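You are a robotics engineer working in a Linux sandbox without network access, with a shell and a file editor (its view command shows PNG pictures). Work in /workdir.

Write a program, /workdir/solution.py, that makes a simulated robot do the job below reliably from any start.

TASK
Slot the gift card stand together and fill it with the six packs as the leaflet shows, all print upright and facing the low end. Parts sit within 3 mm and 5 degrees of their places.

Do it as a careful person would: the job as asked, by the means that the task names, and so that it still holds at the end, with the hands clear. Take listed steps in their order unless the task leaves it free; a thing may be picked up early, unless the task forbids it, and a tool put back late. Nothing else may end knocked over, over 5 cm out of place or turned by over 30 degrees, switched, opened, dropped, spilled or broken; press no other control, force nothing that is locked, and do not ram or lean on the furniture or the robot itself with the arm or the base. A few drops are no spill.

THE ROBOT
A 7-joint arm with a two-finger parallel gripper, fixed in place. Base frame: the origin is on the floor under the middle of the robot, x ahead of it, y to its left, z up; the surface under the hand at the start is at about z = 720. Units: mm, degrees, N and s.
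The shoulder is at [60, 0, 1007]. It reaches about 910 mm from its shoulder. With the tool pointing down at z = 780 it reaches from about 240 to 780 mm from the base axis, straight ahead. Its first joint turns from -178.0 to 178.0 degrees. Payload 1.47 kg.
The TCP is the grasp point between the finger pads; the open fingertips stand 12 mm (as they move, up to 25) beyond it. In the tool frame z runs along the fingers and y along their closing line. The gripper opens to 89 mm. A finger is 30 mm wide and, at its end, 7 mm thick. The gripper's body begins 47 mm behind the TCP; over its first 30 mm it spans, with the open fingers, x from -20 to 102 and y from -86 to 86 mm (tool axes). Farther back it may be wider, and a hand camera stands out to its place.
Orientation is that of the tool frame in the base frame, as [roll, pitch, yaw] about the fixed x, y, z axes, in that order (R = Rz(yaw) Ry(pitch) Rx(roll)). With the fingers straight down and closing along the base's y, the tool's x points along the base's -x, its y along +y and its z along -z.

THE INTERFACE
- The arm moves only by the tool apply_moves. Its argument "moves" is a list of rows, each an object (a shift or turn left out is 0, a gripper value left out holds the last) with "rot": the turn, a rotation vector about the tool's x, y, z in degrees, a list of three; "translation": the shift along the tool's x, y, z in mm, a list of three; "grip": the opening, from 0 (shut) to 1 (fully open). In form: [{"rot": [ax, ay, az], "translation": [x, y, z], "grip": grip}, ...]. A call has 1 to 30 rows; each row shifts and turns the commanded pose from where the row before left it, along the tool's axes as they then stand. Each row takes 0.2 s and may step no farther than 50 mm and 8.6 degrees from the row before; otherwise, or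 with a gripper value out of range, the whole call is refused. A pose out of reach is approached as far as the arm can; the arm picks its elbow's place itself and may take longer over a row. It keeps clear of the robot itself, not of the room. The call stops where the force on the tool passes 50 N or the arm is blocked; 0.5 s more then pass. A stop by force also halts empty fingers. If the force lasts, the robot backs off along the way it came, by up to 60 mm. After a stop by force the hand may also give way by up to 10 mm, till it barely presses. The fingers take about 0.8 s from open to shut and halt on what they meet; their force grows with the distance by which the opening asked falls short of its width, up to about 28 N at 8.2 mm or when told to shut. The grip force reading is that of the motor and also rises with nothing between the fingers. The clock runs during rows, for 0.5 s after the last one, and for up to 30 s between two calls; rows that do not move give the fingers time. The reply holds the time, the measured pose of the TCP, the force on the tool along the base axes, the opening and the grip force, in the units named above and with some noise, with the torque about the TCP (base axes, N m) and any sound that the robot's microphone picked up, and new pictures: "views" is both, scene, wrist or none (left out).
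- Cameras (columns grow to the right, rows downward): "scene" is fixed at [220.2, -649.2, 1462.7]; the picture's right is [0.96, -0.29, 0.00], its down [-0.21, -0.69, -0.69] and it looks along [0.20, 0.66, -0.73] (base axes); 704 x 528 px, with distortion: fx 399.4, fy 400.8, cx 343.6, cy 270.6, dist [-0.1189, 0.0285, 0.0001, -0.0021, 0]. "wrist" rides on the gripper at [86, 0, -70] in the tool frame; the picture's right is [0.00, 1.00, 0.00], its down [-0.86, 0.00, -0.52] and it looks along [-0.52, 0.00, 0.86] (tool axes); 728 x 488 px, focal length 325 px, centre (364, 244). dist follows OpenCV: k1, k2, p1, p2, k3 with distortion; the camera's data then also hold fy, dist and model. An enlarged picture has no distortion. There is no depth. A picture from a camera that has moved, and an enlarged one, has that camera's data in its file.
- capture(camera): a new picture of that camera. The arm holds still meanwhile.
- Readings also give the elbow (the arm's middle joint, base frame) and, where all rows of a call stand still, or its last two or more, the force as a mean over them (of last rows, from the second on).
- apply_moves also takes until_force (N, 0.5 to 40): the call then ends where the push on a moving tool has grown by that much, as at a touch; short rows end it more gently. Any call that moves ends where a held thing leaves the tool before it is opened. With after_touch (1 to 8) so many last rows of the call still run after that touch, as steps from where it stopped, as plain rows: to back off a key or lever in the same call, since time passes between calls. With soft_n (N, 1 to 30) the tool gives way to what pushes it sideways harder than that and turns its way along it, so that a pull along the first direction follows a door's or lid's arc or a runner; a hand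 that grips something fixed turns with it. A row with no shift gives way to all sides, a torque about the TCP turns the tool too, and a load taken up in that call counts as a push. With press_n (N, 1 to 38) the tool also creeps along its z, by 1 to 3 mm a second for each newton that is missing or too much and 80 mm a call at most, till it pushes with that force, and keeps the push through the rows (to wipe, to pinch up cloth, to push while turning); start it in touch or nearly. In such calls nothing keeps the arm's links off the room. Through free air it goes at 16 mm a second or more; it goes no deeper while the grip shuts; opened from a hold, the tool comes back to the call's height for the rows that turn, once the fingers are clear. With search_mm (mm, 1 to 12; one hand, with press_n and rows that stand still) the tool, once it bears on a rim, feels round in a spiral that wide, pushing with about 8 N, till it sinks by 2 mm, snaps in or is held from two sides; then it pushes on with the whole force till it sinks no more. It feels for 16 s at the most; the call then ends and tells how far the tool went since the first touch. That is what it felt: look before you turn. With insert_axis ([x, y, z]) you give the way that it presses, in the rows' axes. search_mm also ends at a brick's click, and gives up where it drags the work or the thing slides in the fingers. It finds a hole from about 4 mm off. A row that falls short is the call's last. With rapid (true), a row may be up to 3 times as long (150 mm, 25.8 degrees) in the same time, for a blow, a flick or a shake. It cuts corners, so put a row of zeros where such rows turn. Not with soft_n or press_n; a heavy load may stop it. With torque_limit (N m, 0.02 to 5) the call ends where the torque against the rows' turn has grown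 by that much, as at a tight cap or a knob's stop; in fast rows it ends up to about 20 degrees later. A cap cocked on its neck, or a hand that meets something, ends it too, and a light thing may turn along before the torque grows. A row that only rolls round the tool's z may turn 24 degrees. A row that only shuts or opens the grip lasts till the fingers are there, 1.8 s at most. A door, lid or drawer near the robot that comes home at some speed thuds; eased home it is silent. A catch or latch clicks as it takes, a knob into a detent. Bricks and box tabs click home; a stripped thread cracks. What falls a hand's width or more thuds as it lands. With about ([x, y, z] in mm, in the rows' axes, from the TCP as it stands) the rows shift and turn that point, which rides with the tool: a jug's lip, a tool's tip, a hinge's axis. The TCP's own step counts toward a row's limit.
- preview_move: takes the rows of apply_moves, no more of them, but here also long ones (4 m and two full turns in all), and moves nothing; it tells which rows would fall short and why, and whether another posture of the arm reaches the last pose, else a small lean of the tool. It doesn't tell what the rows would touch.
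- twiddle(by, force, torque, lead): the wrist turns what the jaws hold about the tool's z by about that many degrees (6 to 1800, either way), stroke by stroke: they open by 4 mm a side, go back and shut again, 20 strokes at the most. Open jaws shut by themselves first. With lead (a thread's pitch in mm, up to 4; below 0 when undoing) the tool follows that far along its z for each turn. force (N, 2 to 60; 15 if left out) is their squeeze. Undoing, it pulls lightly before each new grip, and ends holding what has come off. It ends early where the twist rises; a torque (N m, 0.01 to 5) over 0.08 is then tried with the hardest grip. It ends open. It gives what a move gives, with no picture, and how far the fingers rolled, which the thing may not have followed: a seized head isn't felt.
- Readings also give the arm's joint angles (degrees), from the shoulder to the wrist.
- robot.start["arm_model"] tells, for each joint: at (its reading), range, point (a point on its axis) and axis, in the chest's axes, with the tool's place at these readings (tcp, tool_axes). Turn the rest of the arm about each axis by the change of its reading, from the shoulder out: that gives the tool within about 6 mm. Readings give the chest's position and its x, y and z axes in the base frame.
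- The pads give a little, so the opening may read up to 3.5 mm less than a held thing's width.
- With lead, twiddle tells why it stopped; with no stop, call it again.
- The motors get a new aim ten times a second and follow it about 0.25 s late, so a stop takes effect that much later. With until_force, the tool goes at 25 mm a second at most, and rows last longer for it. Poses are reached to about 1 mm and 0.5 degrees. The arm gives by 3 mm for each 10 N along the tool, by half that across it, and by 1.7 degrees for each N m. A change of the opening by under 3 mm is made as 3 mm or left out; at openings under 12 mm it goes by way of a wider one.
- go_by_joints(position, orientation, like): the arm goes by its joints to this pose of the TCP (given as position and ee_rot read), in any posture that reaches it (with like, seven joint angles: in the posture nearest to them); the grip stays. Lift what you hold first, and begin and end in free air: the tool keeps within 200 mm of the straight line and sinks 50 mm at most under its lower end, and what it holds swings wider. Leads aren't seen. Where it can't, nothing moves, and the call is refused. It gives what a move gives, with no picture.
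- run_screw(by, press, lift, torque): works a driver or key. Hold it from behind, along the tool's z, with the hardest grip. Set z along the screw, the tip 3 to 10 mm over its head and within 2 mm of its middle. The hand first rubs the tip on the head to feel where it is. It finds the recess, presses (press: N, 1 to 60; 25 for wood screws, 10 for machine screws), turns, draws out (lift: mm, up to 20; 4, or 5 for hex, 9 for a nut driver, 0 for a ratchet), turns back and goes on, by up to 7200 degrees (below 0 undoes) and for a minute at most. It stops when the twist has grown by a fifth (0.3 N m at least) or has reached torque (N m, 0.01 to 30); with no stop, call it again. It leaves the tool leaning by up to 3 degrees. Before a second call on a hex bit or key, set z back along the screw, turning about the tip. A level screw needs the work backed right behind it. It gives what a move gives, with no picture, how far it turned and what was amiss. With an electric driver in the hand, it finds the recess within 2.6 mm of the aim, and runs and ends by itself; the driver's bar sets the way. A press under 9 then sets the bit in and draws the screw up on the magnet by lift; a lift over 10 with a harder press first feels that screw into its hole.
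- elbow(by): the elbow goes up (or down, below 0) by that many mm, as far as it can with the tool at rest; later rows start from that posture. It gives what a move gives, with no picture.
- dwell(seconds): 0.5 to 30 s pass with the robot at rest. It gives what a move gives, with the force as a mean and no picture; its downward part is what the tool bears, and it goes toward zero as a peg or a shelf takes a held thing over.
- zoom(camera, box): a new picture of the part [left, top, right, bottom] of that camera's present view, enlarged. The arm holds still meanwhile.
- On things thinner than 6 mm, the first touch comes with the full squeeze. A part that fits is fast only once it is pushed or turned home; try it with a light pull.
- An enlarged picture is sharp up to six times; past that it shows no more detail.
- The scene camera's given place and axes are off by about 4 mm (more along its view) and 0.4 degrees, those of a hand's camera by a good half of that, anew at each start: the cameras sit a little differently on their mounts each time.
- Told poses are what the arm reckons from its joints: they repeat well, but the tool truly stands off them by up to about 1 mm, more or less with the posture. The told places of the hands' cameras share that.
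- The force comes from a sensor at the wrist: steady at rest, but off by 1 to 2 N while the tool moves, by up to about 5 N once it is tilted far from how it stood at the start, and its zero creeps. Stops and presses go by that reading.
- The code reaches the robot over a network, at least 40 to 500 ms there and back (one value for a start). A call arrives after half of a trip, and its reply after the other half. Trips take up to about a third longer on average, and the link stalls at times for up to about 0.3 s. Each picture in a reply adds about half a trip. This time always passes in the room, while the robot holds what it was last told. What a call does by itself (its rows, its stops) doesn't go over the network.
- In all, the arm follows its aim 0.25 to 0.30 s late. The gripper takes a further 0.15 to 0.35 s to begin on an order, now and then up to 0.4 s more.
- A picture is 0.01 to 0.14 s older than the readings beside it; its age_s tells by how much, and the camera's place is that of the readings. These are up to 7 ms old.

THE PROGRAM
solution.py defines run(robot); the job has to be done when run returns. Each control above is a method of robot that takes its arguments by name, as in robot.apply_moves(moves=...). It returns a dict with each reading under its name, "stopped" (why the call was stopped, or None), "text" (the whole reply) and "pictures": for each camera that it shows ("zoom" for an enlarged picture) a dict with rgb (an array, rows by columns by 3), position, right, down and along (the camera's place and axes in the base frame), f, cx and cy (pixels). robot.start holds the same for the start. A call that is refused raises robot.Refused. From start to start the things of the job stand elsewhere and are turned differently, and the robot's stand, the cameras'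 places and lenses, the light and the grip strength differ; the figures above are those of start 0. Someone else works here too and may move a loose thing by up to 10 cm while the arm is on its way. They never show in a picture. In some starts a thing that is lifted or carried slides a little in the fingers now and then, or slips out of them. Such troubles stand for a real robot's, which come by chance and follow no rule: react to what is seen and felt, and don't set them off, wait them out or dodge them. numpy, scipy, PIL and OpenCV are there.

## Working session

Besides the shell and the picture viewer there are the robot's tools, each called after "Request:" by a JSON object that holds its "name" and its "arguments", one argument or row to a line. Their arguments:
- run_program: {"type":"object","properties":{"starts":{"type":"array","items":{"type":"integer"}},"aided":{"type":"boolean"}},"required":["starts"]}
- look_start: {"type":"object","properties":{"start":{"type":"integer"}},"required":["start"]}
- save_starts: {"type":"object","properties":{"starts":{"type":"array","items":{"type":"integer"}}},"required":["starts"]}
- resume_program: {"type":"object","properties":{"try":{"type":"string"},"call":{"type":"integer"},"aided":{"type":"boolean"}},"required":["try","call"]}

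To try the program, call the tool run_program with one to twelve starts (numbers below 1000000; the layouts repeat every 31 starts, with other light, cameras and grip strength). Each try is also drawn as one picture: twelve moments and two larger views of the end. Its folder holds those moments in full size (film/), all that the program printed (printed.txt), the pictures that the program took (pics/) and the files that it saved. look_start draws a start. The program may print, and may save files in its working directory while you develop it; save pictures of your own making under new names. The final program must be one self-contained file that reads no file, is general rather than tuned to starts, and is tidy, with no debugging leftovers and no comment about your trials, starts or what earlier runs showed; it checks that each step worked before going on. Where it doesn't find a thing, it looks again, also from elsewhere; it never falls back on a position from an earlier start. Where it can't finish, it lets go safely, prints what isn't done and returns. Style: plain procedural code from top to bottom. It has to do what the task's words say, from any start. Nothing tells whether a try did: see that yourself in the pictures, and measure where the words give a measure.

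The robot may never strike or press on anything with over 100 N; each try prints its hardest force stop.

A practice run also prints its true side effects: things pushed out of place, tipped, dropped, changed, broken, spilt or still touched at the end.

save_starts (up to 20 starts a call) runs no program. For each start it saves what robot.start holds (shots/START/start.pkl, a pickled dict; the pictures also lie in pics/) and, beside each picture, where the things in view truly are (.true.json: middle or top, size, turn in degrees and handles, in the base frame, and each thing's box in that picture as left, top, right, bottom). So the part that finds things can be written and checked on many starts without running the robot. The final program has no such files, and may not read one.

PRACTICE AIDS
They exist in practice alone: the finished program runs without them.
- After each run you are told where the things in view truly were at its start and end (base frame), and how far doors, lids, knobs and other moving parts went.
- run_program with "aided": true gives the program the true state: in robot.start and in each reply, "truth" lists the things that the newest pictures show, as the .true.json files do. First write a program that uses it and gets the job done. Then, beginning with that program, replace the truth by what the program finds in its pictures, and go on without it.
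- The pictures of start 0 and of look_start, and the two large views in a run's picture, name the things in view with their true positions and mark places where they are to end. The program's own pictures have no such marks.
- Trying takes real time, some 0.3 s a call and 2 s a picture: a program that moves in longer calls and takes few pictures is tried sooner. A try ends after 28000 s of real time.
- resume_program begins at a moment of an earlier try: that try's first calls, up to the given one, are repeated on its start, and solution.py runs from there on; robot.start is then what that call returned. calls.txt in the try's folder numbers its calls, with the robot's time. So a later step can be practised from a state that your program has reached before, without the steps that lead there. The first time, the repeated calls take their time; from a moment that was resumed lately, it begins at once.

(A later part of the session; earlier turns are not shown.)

```bash
cd /workdir; cat src/a_*.py src/b_*.py
```

```text
"""Slots the gift card stand together and fills it with the six packs.

Every thing is a set of boxes with a pose. The wrist camera finds the poses by
fitting the boxes' edges to its pictures, and every move is checked against them.
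Lengths are in mm and angles in degrees.
"""
from itertools import product
from types import SimpleNamespace

import cv2
import numpy as np
from numpy.linalg import inv, norm
from scipy.optimize import least_squares
from scipy.spatial.transform import Rotation

TABLE = 720
state = SimpleNamespace()
world = {}


# ---------------------------------------------------------------- poses

def frame(at=(0, 0, 0), turn=(0, 0, 0)):
    pose = np.eye(4)
    pose[:3, :3] = cv2.Rodrigues(np.radians(np.array(turn, float)))[0]
    pose[:3, 3] = at
    return pose


def frames(changes):
    poses = np.tile(np.eye(4), (len(changes), 1, 1))
    poses[:, :3, :3] = Rotation.from_rotvec(changes[:, 3:], degrees=True).as_matrix()
    poses[:, :3, 3] = changes[:, :3]
    return poses


def shift(x, y, z):
    return frame((x, y, z))


def rot_x(angle):
    return frame(turn=(angle, 0, 0))


def rot_y(angle):
    return frame(turn=(0, angle, 0))


def rot_z(angle):
    return frame(turn=(0, 0, angle))


def backed(pose, distance):
    return pose @ shift(0, 0, -distance)


def raised(pose, height):
    return shift(0, 0, height) @ pose


def apply(pose, points):
    return np.asarray(points, float) @ pose[:3, :3].T + pose[:3, 3]


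def turn_of(pose):
    return Rotation.from_matrix(pose[..., :3, :3]).as_rotvec(degrees=True)


def cos(angle):
    return np.cos(np.radians(angle))


def sin(angle):
    return np.sin(np.radians(angle))


def heading(vector):
    return np.degrees(np.arctan2(vector[1], vector[0]))


def wrap(angle):
    return (angle + 180) % 360 - 180


def between(start, end, step=10.0, turn=4.0):
    """Poses on the straight way from start to end, without start."""
    change = inv(start) @ end
    spin = turn_of(change)
    count = int(max(1, np.ceil(norm(change[:3, 3]) / step), np.ceil(norm(spin) / turn)))
    return [start @ frame(change[:3, 3] * k / count, spin * k / count) for k in range(1, count + 1)]


def box(x, y, z):
    """A box from its three ranges; a single number stands for plus and minus that much."""
    return np.array([sorted(r) if np.ndim(r) else (-r, r) for r in (x, y, z)], float).T


# ---------------------------------------------------------------- the things

RACK = {"left side": 130, "right side": 176, "front": 222, "front divider": 268, "back divider": 314, "header": 360}
PANELS = ("left side", "right side", "header", "back divider", "front divider", "front")
PACKS = ("purple", "teal", "orange", "green", "red", "blue")
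PLACES = {"left side": shift(-74, 0, -8) @ rot_z(90), "right side": shift(74, 0, -8) @ rot_z(90),
          "header": shift(0, 39, 56), "back divider": shift(0, 13, 28), "front divider": shift(0, -13, 0),
          "front": shift(0, -39, 0), "purple": shift(-40, 26, 98.5), "teal": shift(40, 26, 98.5),
          "orange": shift(-40, 0, 70.5), "green": shift(40, 0, 70.5), "red": shift(-40, -26, 42.5),
          "blue": shift(40, -26, 42.5)}
TINTS = {"red": (0.9, -0.14), "orange": (0.45, -0.78), "green": (-0.45, -0.48), "teal": (-0.63, -0.04),
         "blue": (-0.3, 0.37), "purple": (0.26, 0.39), "side": (-0.25, -0.08), "header": (0.32, 0.1),
         "front": (0.17, -0.75), "divider": (0.06, -0.17), "cork": (0.27, -0.42), "grey": (0, 0)}


def thing(kind, boxes, edges, pose=None):
    return SimpleNamespace(kind=kind, boxes=np.array(boxes), edges=np.array(edges, float), pose=pose,
                           pivot=np.zeros(3), in_hand=None, taken_from=None, tried=[], nudges=0,
                           placed=False, label_seen=False)


def box_edges(corners, bottom=True):
    """The edges of a box as pairs of points."""
    edges = []
    for axis, first, second in product(range(3), range(2), range(2)):
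        ends = corners.copy()
        ends[:, (axis + 1) % 3] = corners[first, (axis + 1) % 3]
        ends[:, (axis + 2) % 3] = corners[second, (axis + 2) % 3]
        if bottom or ends[1, 2] > corners[0, 2]:
            edges.append(ends)
    return edges


def block(kind, corners, pose=None):
    return thing(kind, [corners], box_edges(corners), pose)


def panel(kind, columns):
    """A 4 mm panel made of columns (left, right, bottom, top); x runs along it and z up from its foot."""
    points = [(x, top) for left, right, _, top in columns for x in (left, right)]
    points += [(x, bottom) for left, right, bottom, _ in columns[::-1] for x in (right, left)]
    points = np.array([a for a, b in zip(points, points[1:] + points[:1]) if a != b])
    before, after = points - np.roll(points, 1, 0), np.roll(points, -1, 0) - points
    chamfer = (norm(before, axis=1) == 2) & (norm(after, axis=1) == 2)
    outline = points[((before * after).sum(1) == 0) & ~chamfer]
    edges = []
    for (x, z), (next_x, next_z) in zip(outline, np.roll(outline, -1, 0)):
        edges += [[(x, y, z), (next_x, y, next_z)] for y in (-2, 2)] + [[(x, -2, z), (x, 2, z)]]
    return thing(kind, [box(column[:2], 2, column[2:]) for column in columns], edges)


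def side_panel():
    cuts, depths = (-13, -4.5, -2.5, 2.5, 4.5, 13), (0, 2, 16, 2, 0)
    return panel("side", [(x + cuts[k], x + cuts[k + 1], 0, top - depths[k])
                          for x, top in ((-39, 36), (-13, 64), (13, 92), (39, 120)) for k in range(5)])


def cross_panel(kind, height, slot):
    cuts, depths = (-90, -78.5, -76.5, -71.5, -69.5, 69.5, 71.5, 76.5, 78.5, 90), (0, 2, slot, 2)
    return panel(kind, [(cuts[k], cuts[k + 1], depths[k % 4], height) for k in range(9)])


def stand_base():
    boxes = [box(95, 64, (-16, 0)), box(68, (-10.3, 15.7), (0, 28)), box(68, (15.7, 47), (0, 56))]
    boxes += [box(9, (y - 9, y + 9), (z, z + 12)) for y, z in ((-26, 0), (0, 28), (26, 56))]
    edges = [edge for corners in boxes for edge in box_edges(corners, bottom=False)]
    for x in (-74, 74):
        edges += box_edges(box((x - 3.4, x + 3.4), 53.5, (0, 0.01)), bottom=False)
    return thing("base", boxes, [edge for edge in edges if norm(edge[1] - edge[0]) > 1])


def kit_board():
    """The board with the holders of panels and packs; its origin is the middle of its top."""
    holders = [box((u + side * 2.5, u + side * 7.5), (-75, -5), (0, 12)) for u in RACK.values() for side in (-1, 1)]
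    holders += [box((u - 15, u + 15), (v - 2.5, v + 2.5), (0, 8))
                for u in (-335, -246) for v in (-54, -28, 15, 41, 84, 110)]
    boxes = [box(370, 150, (-9, 0))] + holders
    return thing("board", boxes, [edge for corners in boxes for edge in box_edges(corners, bottom=False)
                                  if norm(edge[1] - edge[0]) > 20])


def kit_as_delivered():
    """The board together with the panels that stand in its holders."""
    parts = [(np.eye(4), world["board"])] + [(rack_place(name), world[name]) for name in RACK]
    boxes = [np.sort(apply(pose, part.boxes), axis=1) for pose, part in parts]
    return thing("board", np.vstack(boxes), np.vstack([apply(pose, part.edges) for pose, part in parts]))


def rack_place(name):
    return shift(RACK[name], -40, 0) @ rot_z(90 if "side" in name else -90)


def leaflet():
    """The sheet that leans on its easel; the origin is the middle of its lower edge on the table."""
    lines = [[(-200, 0, z), (200, 0, z)] for z in (7, 94, 181, 268)]
    lines += [[(x, 0, 94), (x, 0, 268)] for x in (-200, -100, 0, 100, 200)]
    boxes = [box(210, (0.58 * z, 0.58 * z + 60), (z - 26, z)) for z in range(26, 261, 26)]
    return thing("leaflet", boxes, apply(rot_x(-30), box_edges(box(210, (0, 4), (0, 299))) + lines))


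def corners_of(item):
    """The corners of the box round the thing, in its own frame."""
    return np.array(list(product(*zip(item.boxes[:, 0].min(0), item.boxes[:, 1].max(0)))))
```

```bash
cd /workdir; cat src/c_*.py src/d_*.py
```

```text
# ---------------------------------------------------------------- arm and hand

CAMERA = np.array([[0, -0.855, -0.518, 86], [1, 0, 0, 0], [0, -0.518, 0.855, -70], [0, 0, 0, 1]])
JOINT_LOW = np.array([-165, -100, -170, 36, -165, 15])
JOINT_HIGH = np.array([165, 105, 170, 160, 165, 165])


def tip_length(opening):
    """How far the fingertips stand beyond the TCP."""
    return np.sqrt(55 ** 2 - (opening / 2 - 9) ** 2) - 30


def hand_boxes(opening):
    tip, gap = tip_length(opening), opening / 2
    elbow = np.interp(opening, (0, 25, 58, 89), (53, 64, 78, 87))
    boxes = []
    for side in (-1, 1):
        boxes += [box(16, (side * gap, side * (gap + 7)), (tip - 41, tip)),
                  box(8, (side * (gap + 7), side * (gap + 15)), (tip - 41, tip - 8)),
                  box(14, (side * (gap + 5), side * (gap + 24)), (tip - 62, tip - 36)),
                  box(8, (side * (gap + 20), side * elbow), (-95, tip - 52))]
    return np.array(boxes + [
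        box(24, 52, (-75, -47)), box(37, 52, (-150, -75)), box((-58, -32), 28, (-122, -82)),
        box((73, 112), 15, (-102, -64)), box((36, 80), 8, (-132, -85)), box(40, (-56, 40), (-292, -150))])


def forward(joints):
    """Tool poses, joint points and joint axes for rows of joint angles."""
    model = state.arm
    joints = np.atleast_2d(joints)
    pose = np.tile(state.chest, (len(joints), 1, 1))
    points, axes = [], []
    for k in range(7):
        axis, point = np.array(model["axis"][k]), np.array(model["point"][k])
        axis = axis / norm(axis)
        points.append(pose[:, :3, :3] @ point + pose[:, :3, 3])
        axes.append(pose[:, :3, :3] @ axis)
        angle = np.radians(joints[:, k] - model["at"][k])[:, None, None]
        cross = np.cross(np.eye(3), axis)
        step = np.tile(np.eye(4), (len(joints), 1, 1))
        step[:, :3, :3] += np.sin(angle) * cross + (1 - np.cos(angle)) * (cross @ cross)
        step[:, :3, 3] = point - step[:, :3, :3] @ point
        pose = pose @ step
    tool = shift(*model["tcp"])
    tool[:3, :3] = np.array(model["tool_axes"]).T
    return pose @ tool, np.stack(points, 1), np.stack(axes, 1)


def inverse(poses, near=None):
    """Joint angles that come nearest to each pose, and whether they reach it: elbow-up, or near the given posture."""
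    poses = np.reshape(poses, (-1, 4, 4))
    joints = np.tile([0.0, 0, 0, 90, 0, 90, 0] if near is None else near, (len(poses), 1))
    if near is None:
        joints[:, 0] = heading((poses[:, :3, 3] - 247 * poses[:, :3, 2] - state.shoulder).T)
        local = np.einsum("nji,njk->nik", forward(joints)[0][:, :3, :3], poses[:, :3, :3])
        joints[:, 6] = heading((local[:, 0, 0] + local[:, 1, 1], local[:, 1, 0] - local[:, 0, 1]))
    low, high = np.minimum(JOINT_LOW, joints[:, :6]), np.maximum(JOINT_HIGH, joints[:, :6])
    for _ in range(30):
        now, points, axes = forward(joints)
        spin = Rotation.from_matrix(poses[:, :3, :3] @ now[:, :3, :3].transpose(0, 2, 1)).as_rotvec()
        error = np.hstack([poses[:, :3, 3] - now[:, :3, 3], 400 * spin])
        if abs(error).max() < 0.05:
            break
        slope = np.concatenate([np.cross(axes, now[:, None, :3, 3] - points), 400 * axes], 2)
        slope[:, 2] = 0
        for _ in range(2):
            pull = np.linalg.solve(slope.transpose(0, 2, 1) @ slope + 100 * np.eye(6), error[..., None])
            change = np.degrees(slope @ pull)[..., 0]
            at_limit = np.where(change[:, :6] < 0, joints[:, :6] <= low, joints[:, :6] >= high)
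            slope[:, :6][at_limit] = 0
        joints += change / np.maximum(1, abs(change).max(1, keepdims=True) / 20)
        joints[:, :6] = np.clip(joints[:, :6], low, high)
    joints[:, 6] = wrap(joints[:, 6])
    return joints, (abs(error).max(1) < 0.5) & (abs(joints[:, 6]) < roll_limit(joints))


def roll_limit(joints):
    """How far the hand can roll: a bent arm adds to the last joint's range by swinging its elbow."""
    return np.interp(joints[..., 3], (45, 95), (168, 187))


def solids(pose, boxes):
    """Boxes placed in the room: centres, axes and half sizes."""
    return (apply(pose, boxes.mean(1)), np.broadcast_to(pose[:3, :3], (len(boxes), 3, 3)),
            (boxes[:, 1] - boxes[:, 0]) / 2)


def joined(groups):
    return tuple(np.concatenate(part) for part in zip(*groups))


def obstacles(without=()):
    return joined([solids(thing.pose, thing.boxes) for name, thing in world.items()
                   if name not in without and thing is not state.held and thing.pose is not None])


def gap_between(first, second):
    """A lower bound on the distance between two sets of solids, below zero where they overlap."""
    (centre_a, axes_a, half_a), (centre_b, axes_b, half_b) = first, second
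    apart = centre_b[None] - centre_a[:, None]
    near = norm(np.maximum(abs(np.einsum("abi,bij->abj", apart, axes_b)) - half_b, 0), axis=2)
    a, b = np.nonzero(near - norm(half_a, axis=1)[:, None] < 40)
    if not len(a):
        return 40.0
    dir_a, dir_b = axes_a[a].transpose(0, 2, 1), axes_b[b].transpose(0, 2, 1)
    crossed = np.cross(dir_a[:, :, None], dir_b[:, None]).reshape(-1, 9, 3)
    length = norm(crossed, axis=2, keepdims=True)
    lines = np.concatenate([dir_a, dir_b, np.where(length > 0.01, crossed / (length + 1e-9), dir_a[:, :1])], 1)
    reach = abs(lines @ axes_a[a]) @ half_a[a][..., None] + abs(lines @ axes_b[b]) @ half_b[b][..., None]
    return min(40.0, (abs(lines @ apart[a, b][..., None]) - reach).max(1).min())


def arm_solids(joints):
    """The wrist and the forearm at each row of joint angles."""
    _, points, axes = forward(joints)
    groups = []
    for point, axis in zip(points, axes):
        pose = shift(*point[5])
        pose[:3, :3] = np.c_[np.cross(axis[5], axis[4]), axis[5], axis[4]]
        groups.append(solids(pose, box(60, 85, (-330, 55))[None]))
    return groups


def clearance(poses, opening, others):
    """The least room for hand and arm at these tool poses: none out of reach, and little at the end of the roll."""
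    joints, reached = inverse(poses)
    if not reached.all() or abs(wrap(np.diff(joints, axis=0))).max(initial=0) > 60:
        return -np.inf
    return min(room_along(poses, joints, opening, others), 0.9 if abs(joints[:, 6]).max() > 170 else np.inf)


def room_along(poses, joints, opening, others, load=None):
    hand = hand_boxes(opening)
    groups = [solids(pose, hand) for pose in poses] + arm_solids(joints)
    if load:
        groups += [solids(pose @ load.in_hand, load.boxes) for pose in poses]
    return gap_between(joined(groups), others)


# ---------------------------------------------------------------- moving

def note(reading, aim=None):
    """Takes in a reading. The measured pose scatters round the commanded one, so the aim follows it only in part."""
    state.reading = reading
    state.tool = shift(*reading["position"])
    state.tool[:3, :3] = Rotation.from_euler("xyz", reading["ee_rot"], degrees=True).as_matrix()
    miss = np.eye(4) if aim is None or reading["stopped"] else inv(state.tool) @ aim
    kept = 0.65 if norm(miss[:3, 3]) < 2.5 and norm(turn_of(miss)) < 1 else 0
    state.aim = state.tool @ frame(kept * miss[:3, 3], kept * turn_of(miss))
    if state.held:
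        state.held.pose = state.tool @ state.held.in_hand


def slipped():
    return state.held is not None and state.reading["grip_width"] < state.opening - 3.6


def follow(poses, **options):
    """Takes the tool through the poses, one row each. False where it was stopped or fell short."""
    poses = [state.aim] + list(poses) + list(poses[-1:])
    changes = [inv(a) @ b for a, b in zip(poses, poses[1:])]
    rows = [{"translation": change[:3, 3].tolist(), "rot": turn_of(change).tolist()} for change in changes]
    for first in range(0, len(rows), 30):
        aim = poses[:first + 31][-1]
        note(state.robot.apply_moves(moves=rows[first:first + 30], **options), aim)
        miss = inv(state.tool) @ aim
        if state.reading["stopped"] or norm(miss[:3, 3]) > 6 or norm(turn_of(miss)) > 3:
            return False
    return True


def slide(goal, step=10.0, **options):
    return follow(between(state.aim, goal, step), **options)


def set_opening(opening):
    note(state.robot.apply_moves(moves=[{"grip": opening / 89}, {}]), state.aim)
    state.opening = opening


def posture():
    return np.array(state.reading["joint angles"], float)


def swing(joints):
    """Goes by the joints into this posture. False where the arm finds no way or is stopped."""
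    goal = forward(joints)[0][0]
    angles = Rotation.from_matrix(goal[:3, :3]).as_euler("xyz", degrees=True)
    try:
        note(state.robot.go_by_joints(position=goal[:3, 3].tolist(), orientation=angles.tolist(), like=joints.tolist()))
    except state.robot.Refused:
        trace("  REFUSED", posture().round(), joints.round())
        return False
    return not state.reading["stopped"]


def joint_line(corners, step=2):
    """Postures on the straight ways from corner to corner, without the first."""
    return np.vstack([np.linspace(a, b, 1 + max(1, int(np.ceil(abs(b - a).max() / step))))[1:]
                      for a, b in zip(corners, corners[1:])])


def trail(poses):
    """Follows a close-set trail of poses in as few rows as keep to it."""
    rows = [state.aim]
    for pose in poses:
        change = inv(rows[-1]) @ pose
        if pose is poses[-1] or norm(change[:3, 3]) > 18 or norm(turn_of(change)) > 5:
            rows += between(rows[-1], pose, 45, 8.4)
    return follow(rows[1:])


def route(goal, far):
    """The postures of a way straight up and of one down to the goal, with a clear crossing between them, or None."""
    others, ends = obstacles(), (state.tool, goal)
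    heights = np.arange(0, 640, 30) + min(pose[2, 3] for pose in ends)
    up, down = ([raised(pose, max(0, height - pose[2, 3])) for height in heights] for pose in ends)
    (up, _), (down, reached) = inverse(up, posture()), inverse(down, None if far else posture())
    if not reached[0]:
        return None
    up[:, 6] = posture()[6] + wrap(up[:, 6] - posture()[6])
    nearer = up[0, 6] + wrap(down[0, 6] - up[0, 6])
    roll = nearer if abs(nearer) < roll_limit(down[0]) - 3 * far else down[0, 6]
    down[:, 6] = roll + wrap(down[:, 6] - roll)

    def room_on(*corners):
        joints = joint_line(corners)
        return room_along(forward(joints)[0], joints, state.opening, others, state.held)

    room = min(room_on(leg[0], leg[0]) for leg in (up, down))
    usual, least = min(20, room - 1.5), min(6, room - 3, room / 2)
    margins = [(usual, 35), (usual, 20), (least, 20)] * far + [(usual, usual), (least, least)]
    for (on_legs, across), level in product(margins, range(len(heights))):
        arrival = np.r_[down[level, :6], np.clip(down[level, 6], -171, 171) if far else down[level, 6]]
        rising, sinking = [*up[:level + 1]], [arrival, *down[level::-1]]
        if room_on(up[level], *sinking[:2]) >= across and room_on(*rising, *sinking) >= on_legs:
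            return rising, sinking
    return None


def travel(goal):
    """Moves clear of all things to the goal. False where there is no way or the arm was stopped.

    Far crossings go by the joints, since rows let the elbow wander into postures that the plans do not know.
    """
    near = norm((goal - state.tool)[:2, 3]) < 60 and norm(turn_of(inv(state.tool) @ goal)) < 20
    for far in (not near, True):
        legs = None if slipped() else route(goal, far)
        if legs is None:
            trace("  NO ROUTE", far)
            continue
        up, down = legs
        if far:
            if abs(up[-1] - up[0]).max() > 0.5 and not trail(list(forward(joint_line(up))[0])):
                return False
            for joints in np.linspace(posture(), down[0], 2 + int(abs(down[0] - posture())[:6].max() / 45))[1:]:
                if slipped() or not swing(joints):
                    break
            if slipped() or state.reading["stopped"]:
                return False
            up = [posture()]
        if trail([*forward(joint_line([*up, *down]))[0][:-1], goal]):
            return True
        if state.reading["stopped"]:
            break
    return False
# ---------------------------------------------------------------- pictures

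def make_view(data, tool, opening):
    told = np.eye(4)
    told[:3] = np.c_[data["right"], data["down"], data["along"], data["position"]]
    image = cv2.GaussianBlur(data["rgb"].astype(np.float32), (0, 0), 0.8) + 8
    return SimpleNamespace(told=told, f=data["f"], centre=np.array([data["cx"], data["cy"]]), image=image,
                           light=np.log(image), size=np.array(image.shape[1::-1]), maps={},
                           hand=solids(tool, hand_boxes(opening)[:10]))


def enlarged(middle, half):
    reply = state.robot.zoom(camera="wrist", box=np.r_[middle - half, middle + half].round().astype(int).tolist())
    return make_view(reply["pictures"]["zoom"], state.tool, max(0, state.reading["grip_width"]))


def picture(points=None):
    """A wrist picture, enlarged round the points if there are any."""
    whole = state.whole_view
    middle = half = whole.size / 2
    if points is not None:
        seen = apply(inv(state.tool @ CAMERA @ state.mount), points)
        pixels = np.clip(whole.centre + whole.f * seen[:, :2] / np.maximum(seen[:, 2:], 10), 0, whole.size)
        half = half * np.clip(((np.ptp(pixels, axis=0) + 50) / whole.size).max(), 0.2, 1)
        middle = np.clip((pixels.min(0) + pixels.max(0)) / 2, half, whole.size - half)
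    return enlarged(middle, half)


def eye(view):
    return view.told @ state.mount


def project(view, points):
    """Pixels of points that are given in the camera's own frame."""
    return view.centre + view.f * points[..., :2] / np.maximum(points[..., 2:], 1)


def in_picture(view, pixels, border=0):
    return ((pixels > border) & (pixels < view.size - border)).all(-1)


def read(image, pixels):
    """The image's values at the pixels, zero outside it."""
    flat = np.clip(pixels.reshape(-1, 2) - 0.5, -5, 5000).astype(np.float32)
    values = np.concatenate([cv2.remap(image, flat[None, k:k + 30000], None, cv2.INTER_LINEAR)[0]
                             for k in range(0, len(flat), 30000)])
    return values.reshape(pixels.shape[:-1] + image.shape[2:])


def blocked(start, points, group, grow=0.0):
    """Which of the points the solids hide from start."""
    centres, axes, half = group
    origin = np.einsum("bi,bij->bj", start - centres, axes)
    rays = np.einsum("pi,bij->pbj", points - start, axes) + 1e-9
    low, high = (-half - grow - origin) / rays, (half + grow - origin) / rays
    enter, leave = np.minimum(low, high).max(2), np.maximum(low, high).min(2)
    return ((enter < leave) & (leave > 0) & (enter < 1)).any(1)


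def hidden(view, item, points):
    """Which of these room points other things or the hand hide."""
    others = [solids(other.pose, other.boxes) for other in world.values()
              if other is not item and other.pose is not None and other.kind not in ("board", "room")]
    behind_hand = blocked(eye(view)[:3, 3], points, view.hand, 0 if item is state.held else 0.8)
    return behind_hand | blocked(eye(view)[:3, 3], points, joined(others), 0.8) if others else behind_hand


# ---------------------------------------------------------------- fitting edges

def edge_samples(view, item):
    """Visible points on the thing's edges in its own frame, and the edges' normals in the picture."""
    to_camera = inv(eye(view)) @ item.pose
    starts, spans = item.edges[:, 0], item.edges[:, 1] - item.edges[:, 0]
    lengths = norm(spans, axis=1)
    distances = norm(apply(to_camera, starts + spans / 2), axis=1)
    counts = np.clip(lengths * view.f / distances / 6, 2, 50).astype(int)
    index = np.repeat(np.arange(len(counts)), counts)
    share = np.concatenate([(np.arange(count) + 0.5) / count for count in counts])
    points = starts[index] + spans[index] * (0.5 + (share - 0.5) * (1 - 2 / lengths[index]))[:, None]
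    seen = apply(to_camera, points)
    pixels = project(view, seen)
    along = project(view, apply(to_camera, points + 0.1 * spans[index] / lengths[index, None])) - pixels
    keep = in_picture(view, pixels, 4) & (seen[:, 2] > 15) & (norm(along, axis=1) * seen[:, 2] > 0.015 * view.f)
    points, along = points[keep], along[keep]
    placed = apply(item.pose, points)
    keep = ~hidden(view, item, placed) & ~blocked(eye(view)[:3, 3], placed, solids(item.pose, item.boxes), -0.02)
    return points[keep], along[keep, ::-1] * (1, -1) / norm(along[keep], axis=1, keepdims=True)


def edge_strength(view, pixels, normals, blur):
    """How clearly the picture has edges with these normals at these pixels, from 0 to 1."""
    if blur not in view.maps:
        dx, dy = (cv2.Sobel(view.light, -1, *order, scale=1 / 8) for order in ((1, 0), (0, 1)))
        doubled = np.dstack([(dx * dx - dy * dy).sum(2), 2 * (dx * dy).sum(2)])
        view.maps[blur] = cv2.GaussianBlur(doubled / (norm(doubled, axis=2, keepdims=True) + 0.002), (0, 0), blur)
    wanted = np.c_[normals[:, 0] ** 2 - normals[:, 1] ** 2, 2 * normals[:, 0] * normals[:, 1]]
    return np.maximum(0, (read(view.maps[blur], pixels) * wanted).sum(-1))


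def edge_offsets(view, pixels, normals, radius):
    """How far along each normal the likeliest edge lies, and how steep it is."""
    steps = np.arange(-radius - 1, radius + 1.01, 0.5)
    line = pixels[:, None] + normals[:, None] * steps[:, None]
    profile = sum(read(view.image, line + side * normals[:, None, ::-1] * (1, -1)) for side in (-2, 0, 2))
    slope = norm((profile[:, 2:] - profile[:, :-2]) / (profile.mean(1, keepdims=True) + 1), axis=2)
    before, middle, after = slope[:, :-2], slope[:, 1:-1], slope[:, 2:]
    steps = steps[2:-2]
    merit = ((middle >= before) & (middle >= after)) * np.sqrt(middle) * np.exp(-0.5 * (steps / radius) ** 2)
    best = np.arange(len(pixels)), merit.argmax(1)
    fine = 0.25 * (before - after)[best] / ((before - 2 * middle + after)[best] - 1e-6)
    return steps[best[1]] + np.clip(fine, -0.5, 0.5), middle[best] * (merit[best] > 0)


def pixel_slopes(view, item, points, normals):
    """Pixels, depths, and the change along the normals per mm and degree of the thing and of the camera."""
    to_camera = inv(eye(view)) @ item.pose
    seen = apply(to_camera, points)
    pull = np.c_[normals, -(normals * seen[:, :2]).sum(1) / seen[:, 2]] * view.f / seen[:, 2:]
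    own = pull @ to_camera[:3, :3]
    return (project(view, seen), seen[:, 2], np.c_[own, np.radians(np.cross(points - item.pivot, own))],
            -np.c_[pull, np.radians(np.cross(seen, pull))])


def nudged(item, changes):
    """The thing's pose after each row of shifts and turns about its pivot."""
    return item.pose @ shift(*item.pivot) @ frames(changes) @ shift(*-item.pivot)


def refine(items, views, spread, radii=(3, 2, 2), mount_spread=1e-4):
    """Moves the things, and the camera on its mount, so that their edges meet those in the pictures."""
    stiffness = 1 / np.concatenate([np.broadcast_to(s, 6) for s in [spread] * len(items) + [mount_spread]]).clip(1e-4) ** 2
    moved = np.zeros(len(stiffness))
    for radius in radii:
        rows, offsets, noises = [np.zeros((0, len(moved)))], [[]], [[]]
        for (k, item), view in product(enumerate(items), views):
            points, normals = edge_samples(view, item)
            if len(points):
                pixels, depths, own, camera = pixel_slopes(view, item, points, normals)
                offset, slope = edge_offsets(view, pixels, normals, radius)
                row = np.zeros((len(points), len(moved)))
                row[:, 6 * k:6 * k + 6], row[:, -6:] = own, camera
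                found = slope > 0.025
                rows.append(row[found])
                offsets.append(offset[found])
                noises.append(np.hypot(np.maximum(0.5, radius / 5), 0.2 * view.f / depths[found]))
        rows, offsets, noises = np.vstack(rows), np.concatenate(offsets), np.concatenate(noises)
        step = np.zeros(len(moved))
        for _ in range(6):
            weighted = rows.T / (noises ** 2 + (offsets - rows @ step) ** 2) / 2
            step = np.linalg.solve(weighted @ rows + np.diag(stiffness), weighted @ offsets - stiffness * moved)
        moved += step
        for k, item in enumerate(items):
            item.pose = nudged(item, step[None, 6 * k:6 * k + 6])[0]
        state.mount = state.mount @ frame(*step[-6:].reshape(2, 3))


def weighted_samples(item, views, ranges):
    """Edge samples of each view, weighted by how much they tell about the shifts and turns in the ranges."""
    samples = [(view, *edge_samples(view, item)) for view in views]
    samples = [sample for sample in samples if len(sample[1])]
    slopes = [pixel_slopes(view, item, points, normals)[2] * ranges for view, points, normals in samples]
    spread = inv(sum(slope.T @ slope for slope in slopes) + 100 * np.eye(6))
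    weights = [((slope @ spread) * slope).sum(1) ** 0.5 for slope in slopes]
    total = sum(weight.sum() for weight in weights) + 0.2
    return [(*sample, weight / total) for sample, weight in zip(samples, weights)]


def support(item, views, ranges=(3, 3, 3, 2, 2, 2)):
    """How well the pictures show the thing's edges where it is taken to be, from 0 to 1."""
    return sum(edge_strength(view, pixel_slopes(view, item, points, normals)[0], normals, 0.7) @ weights
               for view, points, normals, weights in weighted_samples(item, views, ranges))


def locate(item, views, ranges, slack=(0.5, 0.5, 0.5, 0.3, 0.3, 0.3), budget=6000):
    """Searches the ranges (shifts and turns in the thing's own frame) for its edges. Returns the support.

    The pose that the thing was taken to have wins unless another is clearly better.
    """
    ranges = np.array(ranges, float)
    samples = weighted_samples(item, views, ranges)
    if not samples:
        return 0.0
    rates = np.sqrt(sum(weights @ pixel_slopes(view, item, *rest)[2] ** 2 for view, *rest, weights in samples))
    for blur in (1, 1.5, 2, 3, 4, 6, 9, 13):
        counts = 2 * np.round(ranges * rates / (1.5 * blur)).astype(int) + 1
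        if counts.prod() <= budget:
            break
    changes = np.array(list(product(*(np.linspace(-r, r, n) * (n > 1) for r, n in zip(ranges, counts)))))
    poses = nudged(item, changes)
    scores = np.zeros(len(poses))
    for (view, points, normals, weights), first in product(samples, range(0, len(poses), 2000)):
        every = 1 + len(points) // 300
        to_camera = inv(eye(view)) @ poses[first:first + 2000]
        seen = points[::every] @ to_camera[:, :3, :3].transpose(0, 2, 1) + to_camera[:, None, :3, 3]
        strengths = edge_strength(view, project(view, seen), normals[::every], blur)
        scores[first:first + 2000] += strengths @ weights[::every] * every
    refine([item], views, np.maximum(ranges / 6, slack))
    results = [(support(item, views, ranges) + 0.06, item.pose)]
    while len(results) < 4 and scores.max() > 0:
        best = scores.argmax()
        scores[norm((changes - changes[best]) * rates, axis=1) < 2.5 * blur] = 0
        item.pose = poses[best]
        refine([item], views, np.maximum(ranges / 2, slack), [r for r in (13, 9, 6, 4, 3) if r <= 2 * blur + 1] + [2, 2])
        results.append((support(item, views, ranges), item.pose))
    item.pose = max(results, key=lambda result: result[0])[1]
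    return support(item, views, ranges)
```

```bash
cd /workdir; cat src/g_*.py src/h_*.py
```

```text
# ---------------------------------------------------------------- keeping track

def place_of(name):
    """Where the part belongs; a plain panel may stand there either way round."""
    item, place = world[name], world["base"].pose @ PLACES[name]
    plain = item.kind in ("divider", "front") and item.pose is not None
    return place @ rot_z(180) if plain and item.pose[:3, 0] @ place[:3, 0] < 0 else place


def misplacement(name):
    """The way from the part's middle to where that belongs."""
    middle = corners_of(world[name]).mean(0)
    return apply(place_of(name), middle) - apply(world[name].pose, middle)


def in_place(name, within=3):
    item = world[name]
    return item.placed and norm(misplacement(name)) < within and norm(turn_of(inv(place_of(name)) @ item.pose)) < 4.5


def check_base(views):
    """Measures the base again and carries the parts that stand in it along. False where it is not seen."""
    base = world["base"]
    before = base.pose
    clarity = locate(base, views, (3, 3, 0, 0, 0, 1), (1, 1, 0.3, 0.02, 0.02, 0.3))
    trace("  base", clarity, moved(before, base.pose))
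    if clarity < 0.5:
        base.pose = before
        if not find_base(views):
            return False
        trace("  BASE MOVED", moved(before, base.pose))
    for item in world.values():
        if item.placed:
            item.pose = base.pose @ inv(before) @ item.pose
    return True


def refind_base():
    """Looks for the base from farther off."""
    centre = apply(world["base"].pose, (0, 0, 30))
    return any(check_base(views_of(centre, sides, 30, 400)) for sides in ((0, 45), (-45, 90)))


def refind(name):
    """Looks all over for a part that is not where it was taken to be, and for the packs that it may have knocked."""
    item = world[name]
    item.placed = False
    views, last = [], item.pose
    if last is not None:
        spot = np.r_[last[:2, 3], TABLE + 40]
        item.pose = None
        slide(raised(state.tool, max(0, TABLE + 220 - state.tool[2, 3])), 20, until_force=10)
        world["unseen"] = block("room", box(170, 170, (0, 130)), shift(*spot))
        views = views_of(spot, (-50, 0, 50), 28, 380)
        del world["unseen"]
    for spots in ROUNDS:
        views += overview(spots)
        check_base(views)
        if item.kind != "pack":
            find_panel(name, last, views)
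        find_packs([pack for pack in PACKS if not world[pack].placed], views)
        if item.pose is not None:
            break
    item.placed = item.pose is not None and norm(misplacement(name)) < 12
    return item.pose is not None


def find_panel(name, last, views):
    """Looks for a panel in its holder, in the stand and where it last was, and else by its colour."""
    item = world[name]
    fits = []
    poses = [pose for pose in (world["board"].pose @ rack_place(name), place_of(name), last) if pose is not None]
    for item.pose, ranges in product(poses, ((20, 18, 0, 0, 0, 4), (20, 4, 20, 10, 6, 3))):
        locate(item, views, ranges, budget=30000)
        fits.append((support(item, views), item.pose))
    if max(fit[0] for fit in fits) < 0.6:
        item.pose = None
        fits.append((find_by_colour(name, views), item.pose))
    clarity, item.pose = max(fits, key=lambda fit: fit[0])
    trace("  found", name, [round(float(fit[0]), 2) for fit in fits], off(name, world["board"].pose))
    if clarity < 0.4:
        item.pose = None


def measure(name, views):
    """Measures a part that was put into the stand. Returns how clearly it shows."""
    item = world[name]
    item.pose = place_of(name)
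    if item.kind == "pack":
        clarity = locate(item, views, (2, 3, 0, 6, 0, 0), (2, 2, 0.1, 0.5, 0.1, 1))
    else:
        clarity = locate(item, views, (2, 1, 0, 12, 0, 0) if item.kind == "side" else (4, 0, 6, 0, 3, 0))
    trace("  placed", name, clarity, off(name, place_of(name)))
    return clarity


def check_stand(names):
    """Looks at the stand from the front and measures the named parts; what is unclear, from a second side too."""
    base, views, clarities = world["base"], [], {}
    names = [name for name in names if world[name].placed]
    facing = wrap(heading(base.pose[:2, 1]) - heading(base.pose[:3, 3] - state.shoulder))
    for side in sorted((facing - 35, facing + 35), key=lambda side: -side * state.reading["joint angles"][6]):
        outline = apply(base.pose, list(product((-100, 100), (-70, 70), (-16, 180))))
        views += views_of(outline.mean(0), [side], 45, 290, outline)
        if views and (check_base(views) or refind_base()):
            clarities = {name: measure(name, views) for name in names}
            if all(clarities[name] > 0.5 and in_place(name) for name in names):
                return
    for name in names:
        if clarities.get(name, 0) < 0.4:
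            refind(name)


def edge_rise(item, view, spots):
    """How much higher than it was taken to be a held panel's top edge lies at these spots, going by its width."""
    across = np.arange(-3.2, 3.21, 0.02)
    pixels = project(view, apply(inv(eye(view)) @ item.pose, spots[:, None] + across[:, None] * (0, 1, 0)))
    inside = in_picture(view, pixels, 3).all(1)
    rises = []
    for line in pixels[inside]:
        profile = sum(read(view.image, line + (0, row)) for row in (-2, 0, 2))
        slope = norm(np.gradient(profile, axis=0), axis=1)
        ends = []
        for half in (slope[210:], slope[110::-1]):
            first = np.argmax(half > 0.5 * half.max())
            peak = np.maximum(0, half[first:first + 16] - 0.5 * half[first:first + 16].max())
            ends.append(across[210 + first:226 + first] @ peak / (peak.sum() + 1e-9))
        rises.append(1 - 4 / max(1, sum(ends) - 0.65 * 6.4 / norm(line[-1] - line[0])))
    return np.median(rises or [0]) * (apply(inv(item.pose), eye(view)[:3, 3]) - spots[0])[2]


def follow_droop(item):
    """Follows a low panel, which shows only its top edge: it sinks and droops by its weight, or is tipped up."""
    side = np.sign(item.pivot[0])
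    spots = np.array([(side * x, 0, item.boxes[:, 1, 2].max()) for x in range(10, 31)])
    rise = edge_rise(item, picture(apply(item.pose, spots)), spots)
    trace("  rise", rise)
    if abs(rise) > 2.5:
        sinking = 0.45 * min(0, rise)
        tipping = np.degrees((rise - sinking) / (item.pivot[0] - spots[:, 0].mean()))
        item.pose = nudged(item, np.array([[0, 0, sinking, 0, tipping, 0]]))[0]


def check_hold():
    """Measures how the held thing sits in the fingers. Returns the picture, or None where the thing is gone."""
    item, size = state.held, state.whole_view.size
    if slipped():
        return None
    views = [picture()]
    if item.kind in ("side", "header"):
        views += [enlarged(size * (0.5, row), size / 4) for row in (0.25, 0.75)]
    across = abs(item.in_hand[1, :3]) > 0.7
    sideways, sliding = np.r_[across, ~across], np.r_[~across, across] * (1 if item.kind == "pack" else 0.2, 1, 1, 1, 1, 1)
    locate(item, views, sideways * (2, 2, 2, 1, 1, 1), np.zeros(6))
    before = item.pose
    if item.kind in ("divider", "front"):
        follow_droop(item)
    else:
        for ranges, needed in (((8, 8, 8, 7, 7, 7), 0.5), ((20, 20, 20, 25, 25, 25), 0.35)):
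            clarity = locate(item, views, sliding * ranges, sideways * 0.35, 20000)
            trace("  hold", clarity, moved(before @ shift(*item.pivot), item.pose @ shift(*item.pivot)))
            if clarity > needed:
                break
            item.pose = before
    item.in_hand = inv(state.tool) @ item.pose
    return views[0]
# ---------------------------------------------------------------- choosing holds

def grasp(x, z, tilt, width, camera_turn=0, axes=np.eye(4), roll=0, spare=16):
    """A hold with the fingertips at x, z of the given axes that leans towards +x by tilt.

    A hand that comes rolled sideways reaches farther, and the thing lines up with the fingers as they close.
    """
    tip = axes @ shift(x, 0, z) @ rot_y(180 + tilt) @ rot_z(camera_turn)
    rolled = tip @ shift(0, 0, -width / 2 * abs(sin(roll))) @ rot_x(roll)
    return SimpleNamespace(pose=backed(tip, tip_length(width)), taking=backed(rolled, tip_length(width)),
                           width=width, opening=min(89, width + spare))


def final_holds(name):
    """Holds that leave room for the hand in the stand, best first."""
    item = world[name]
    top = item.boxes[:, 1, 2].max()
    if item.kind == "pack":
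        return [grasp(16 * cos(tilt) - 7, top - 24, tilt, 58, 180, rot_z(-90), spare=8 if item.placed else 16)
                for tilt in (20, 28, 12, 36, 45, 4)]
    if item.kind == "side":
        return [grasp(30, 78, tilt, 4) for tilt in (0, -10, -20)]
    if item.kind == "header":
        return [grasp(x, top - 36, tilt, 4, 180, rot_z(turn))
                for x, tilt in ((38, 15), (38, 25), (30, 11), (0, 18), (-10, 21)) for turn in (0, 180)]
    return [grasp(78.5 + 16 * cos(tilt), top - 4 - 16 * sin(tilt), tilt, 4, 0, rot_z(turn))
            for turn in (0, 180) for tilt in (62, 55, 48, 40, 30)]


def other_holds(width, spare, depths, rolls):
    """Holds from all round a pack, across its thickness and across its width or its length."""
    axes, half = (rot_z(-90), 42.5) if width == 58 else (rot_y(90) @ rot_z(-90), 29)
    holds = []
    for tilt, camera_turn in product(range(-165, 181, 15), (180, 0)):
        x, z = np.clip([1.5 * sin(tilt), 1.5 * cos(tilt)], -1, 1)
        holds.append(grasp(12 * x, 19 * z, tilt, 18, camera_turn, spare=spare))
        shares = (0, 0.5, -0.5, 0.75, -0.75)[:1 + 2 * len(depths)]
        for share, depth, roll in product(shares, depths, rolls) if abs(z) < 0.5 else product([0], depths, [0]):
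            across = np.sign(x) * (16 * abs(cos(tilt)) + 9 - depth) * (abs(x) > 0.5)
            if depth - width * abs(sin(roll)) > 3.5:
                holds.append(grasp(across, (half - 23.5) * z + share * half, tilt, width, camera_turn, axes, roll, spare))
    return holds


def entry(name):
    """How far above its place a part is clear of what it goes into."""
    return {"side": 14, "header": 64, "divider": 64, "front": 36, "pack": 44}[world[name].kind]


def waiting_pose(name, goal):
    """Where a part waits before it goes in: above its place and towards the low end."""
    away = -16 * world["base"].pose[:3, 1] * (world[name].kind not in ("side", "header"))
    return shift(*away) @ raised(goal, entry(name) + 14)


def room_to_hold(tool, hold, others):
    """The room that the hand has to come to this pose, close and lift, or to do the same backwards."""
    if tool[2, 2] > -cos(66):
        return -np.inf
    room = min(gap_between(solids(tool, hand_boxes(opening)), others) for opening in (hold.width, hold.opening))
    poses = [backed(tool, 55), backed(tool, 25), tool, raised(tool, 35)]
    return min(room, clearance(poses, hold.opening, others)) if room > 0.8 else room


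def room_to_fit(name, goal, hold, others):
    tool = goal @ hold.pose
    poses = [waiting_pose(name, tool), raised(tool, entry(name)), tool, backed(tool, 45)]
    return clearance(poses, hold.width + (4 if world[name].kind == "pack" else 10), others)


def is_new(name, tool):
    """Whether this tool pose has not yet been tried in vain on the part."""
    return all(norm((tool - tried)[:3, 3]) > 3 or norm(turn_of(inv(tried) @ tool)) > 3 for tried in world[name].tried)


def plan_fit(name, pose, others, at_stand, margins=(3, 0.8)):
    """The hold and the goal that take the part from this pose straight into its place, or None."""
    place = world["base"].pose @ PLACES[name]
    goals = [place, place @ rot_z(180)] if world[name].kind in ("divider", "front") else [place]
    for margin, hold, goal in product(margins, final_holds(name), goals):
        if (is_new(name, pose @ hold.taking) and room_to_hold(pose @ hold.taking, hold, others) > margin
                and room_to_fit(name, goal, hold, at_stand) > 0.8):
            return hold, goal
    return None


def resting_poses(name, shunned):
    """Poses in which a pack can stand or lie on the board, away from the shunned points, the handiest first."""
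    others, standing = obstacles([name]), obstacles([name, "board"])
    ranked, spots = [], []
    for u, v in product(range(-340, 341, 20), range(-120, 121, 20)):
        pose = world["board"].pose @ shift(u, v, 0)
        if abs(u) > 170 and gap_between(solids(pose, box(36, 36, (2, 90))[None]), others) > 0.5:
            room = gap_between(solids(pose, box(70, 70, (2, 90))[None]), standing)
            room -= sum(max(0, 180 - norm(pose[:2, 3] - point[:2])) for point in shunned)
            ranked.append((abs(norm(pose[:2, 3] - state.shoulder[:2]) - 470) - 4 * room, pose))
    for _, pose in sorted(ranked, key=lambda entry: entry[0]):
        if all(norm((pose - spot)[:3, 3]) > 60 for spot in spots):
            spots.append(pose)
    rests = [shift(0, 0, 42.5), shift(0, 0, 9) @ rot_z(180) @ rot_x(-90), shift(0, 0, 9) @ rot_x(90)]
    yaws = sorted(range(-150, 181, 30), key=abs)
    poses = [spot @ rot_z(yaw) @ rest for rest, spot, yaw in product(rests, spots[:8], yaws)]
    return [pose for pose in poses if gap_between(solids(raised(pose, 5), world[name].boxes), others) > 4.5]


def usable_holds(name, pose, others, tight=True):
    """The holds that can take a pack at this pose, roomy and upright ones first; tight ones if there are no others."""
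    families = [(58, 16, [16], [0]), (58, 9, [16, 12, 8], [0, 7, -7, 12, -12]), (85, 4, [16, 12, 8], [0, 7, -7])]
    for family in families if tight else families[:1]:
        rooms = [(room_to_hold(pose @ hold.taking, hold, others), hold) for hold in other_holds(*family)]
        rooms.sort(key=lambda entry: 4 * (pose @ entry[1].pose)[2, 2] - min(entry[0], 3))
        holds = [hold for room, hold in rooms if room > 0.8 and is_new(name, pose @ hold.taking)]
        if holds:
            return holds[:60]
    return []


def built(without):
    """The obstacles as they will be once the stand is built, with some extra room round its panels."""
    walls = [solids(place_of(panel), world[panel].boxes + [[-5], [5]]) for panel in PANELS]
    return joined(walls + [obstacles(PANELS + tuple(without))])


def plan_aside(name, shunned=(), anywhere=False):
    """The hold and the resting pose that begin the shortest chain of moves which takes a pack into its place.

    Where there is no such chain, it gives None or, if told so, any move into the open.
    """
    others, later, at_stand = obstacles([name]), built([name]), obstacles(PANELS + (name,))
    rests, unused = resting_poses(name, shunned), other_holds(58, 16, [16], [0])
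    carried = [(hold, None) for hold in usable_holds(name, world[name].pose, others)]
    any_move = None

    def suits(hold, rest):
        return room_to_hold(rest @ hold.pose, hold, others) > 1 and is_new(name, rest @ hold.pose)

    for _ in range(3):
        reached, left = [], []
        for rest in rests:
            move = next((first or (hold, rest) for hold, first in carried if suits(hold, rest)), None)
            if move and plan_fit(name, rest, later, at_stand, [3]):
                return move
            any_move = any_move or move
            (reached if move else left).append((rest, move))
        others, rests = later, [rest for rest, _ in left]
        firsts = [next((move for rest, move in reached if suits(hold, rest)), None) for hold in unused]
        carried = [(hold, first) for hold, first in zip(unused, firsts) if first]
        unused = [hold for hold, first in zip(unused, firsts) if not first]
    return any_move if anywhere else None


def in_the_way(name):
    """The loose packs that keep the hand from the part or from its place, the likeliest first."""
    item = world[name]
    loose = [other for other in PACKS if other != name and not world[other].placed and world[other].pose is not None]
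    loose.sort(key=lambda other: min(norm((world[other].pose - pose)[:3, 3]) for pose in (item.pose, place_of(name))))

    def ways_without(names):
        others = obstacles([name] + names)
        if item.kind != "pack":
            return bool(plan_fit(name, item.pose, others, others))
        fitting = [hold for hold in final_holds(name) if room_to_fit(name, place_of(name), hold, others) > 0.8]
        taking = usable_holds(name, item.pose, others, False)
        return len(fitting) + len(taking) + bool(taking or usable_holds(name, item.pose, others))

    ways = ways_without([])
    singly = [other for other in loose[:3] if ways_without([other]) > ways]
    return singly or (loose[:3] if ways_without(loose) > ways else [])
```

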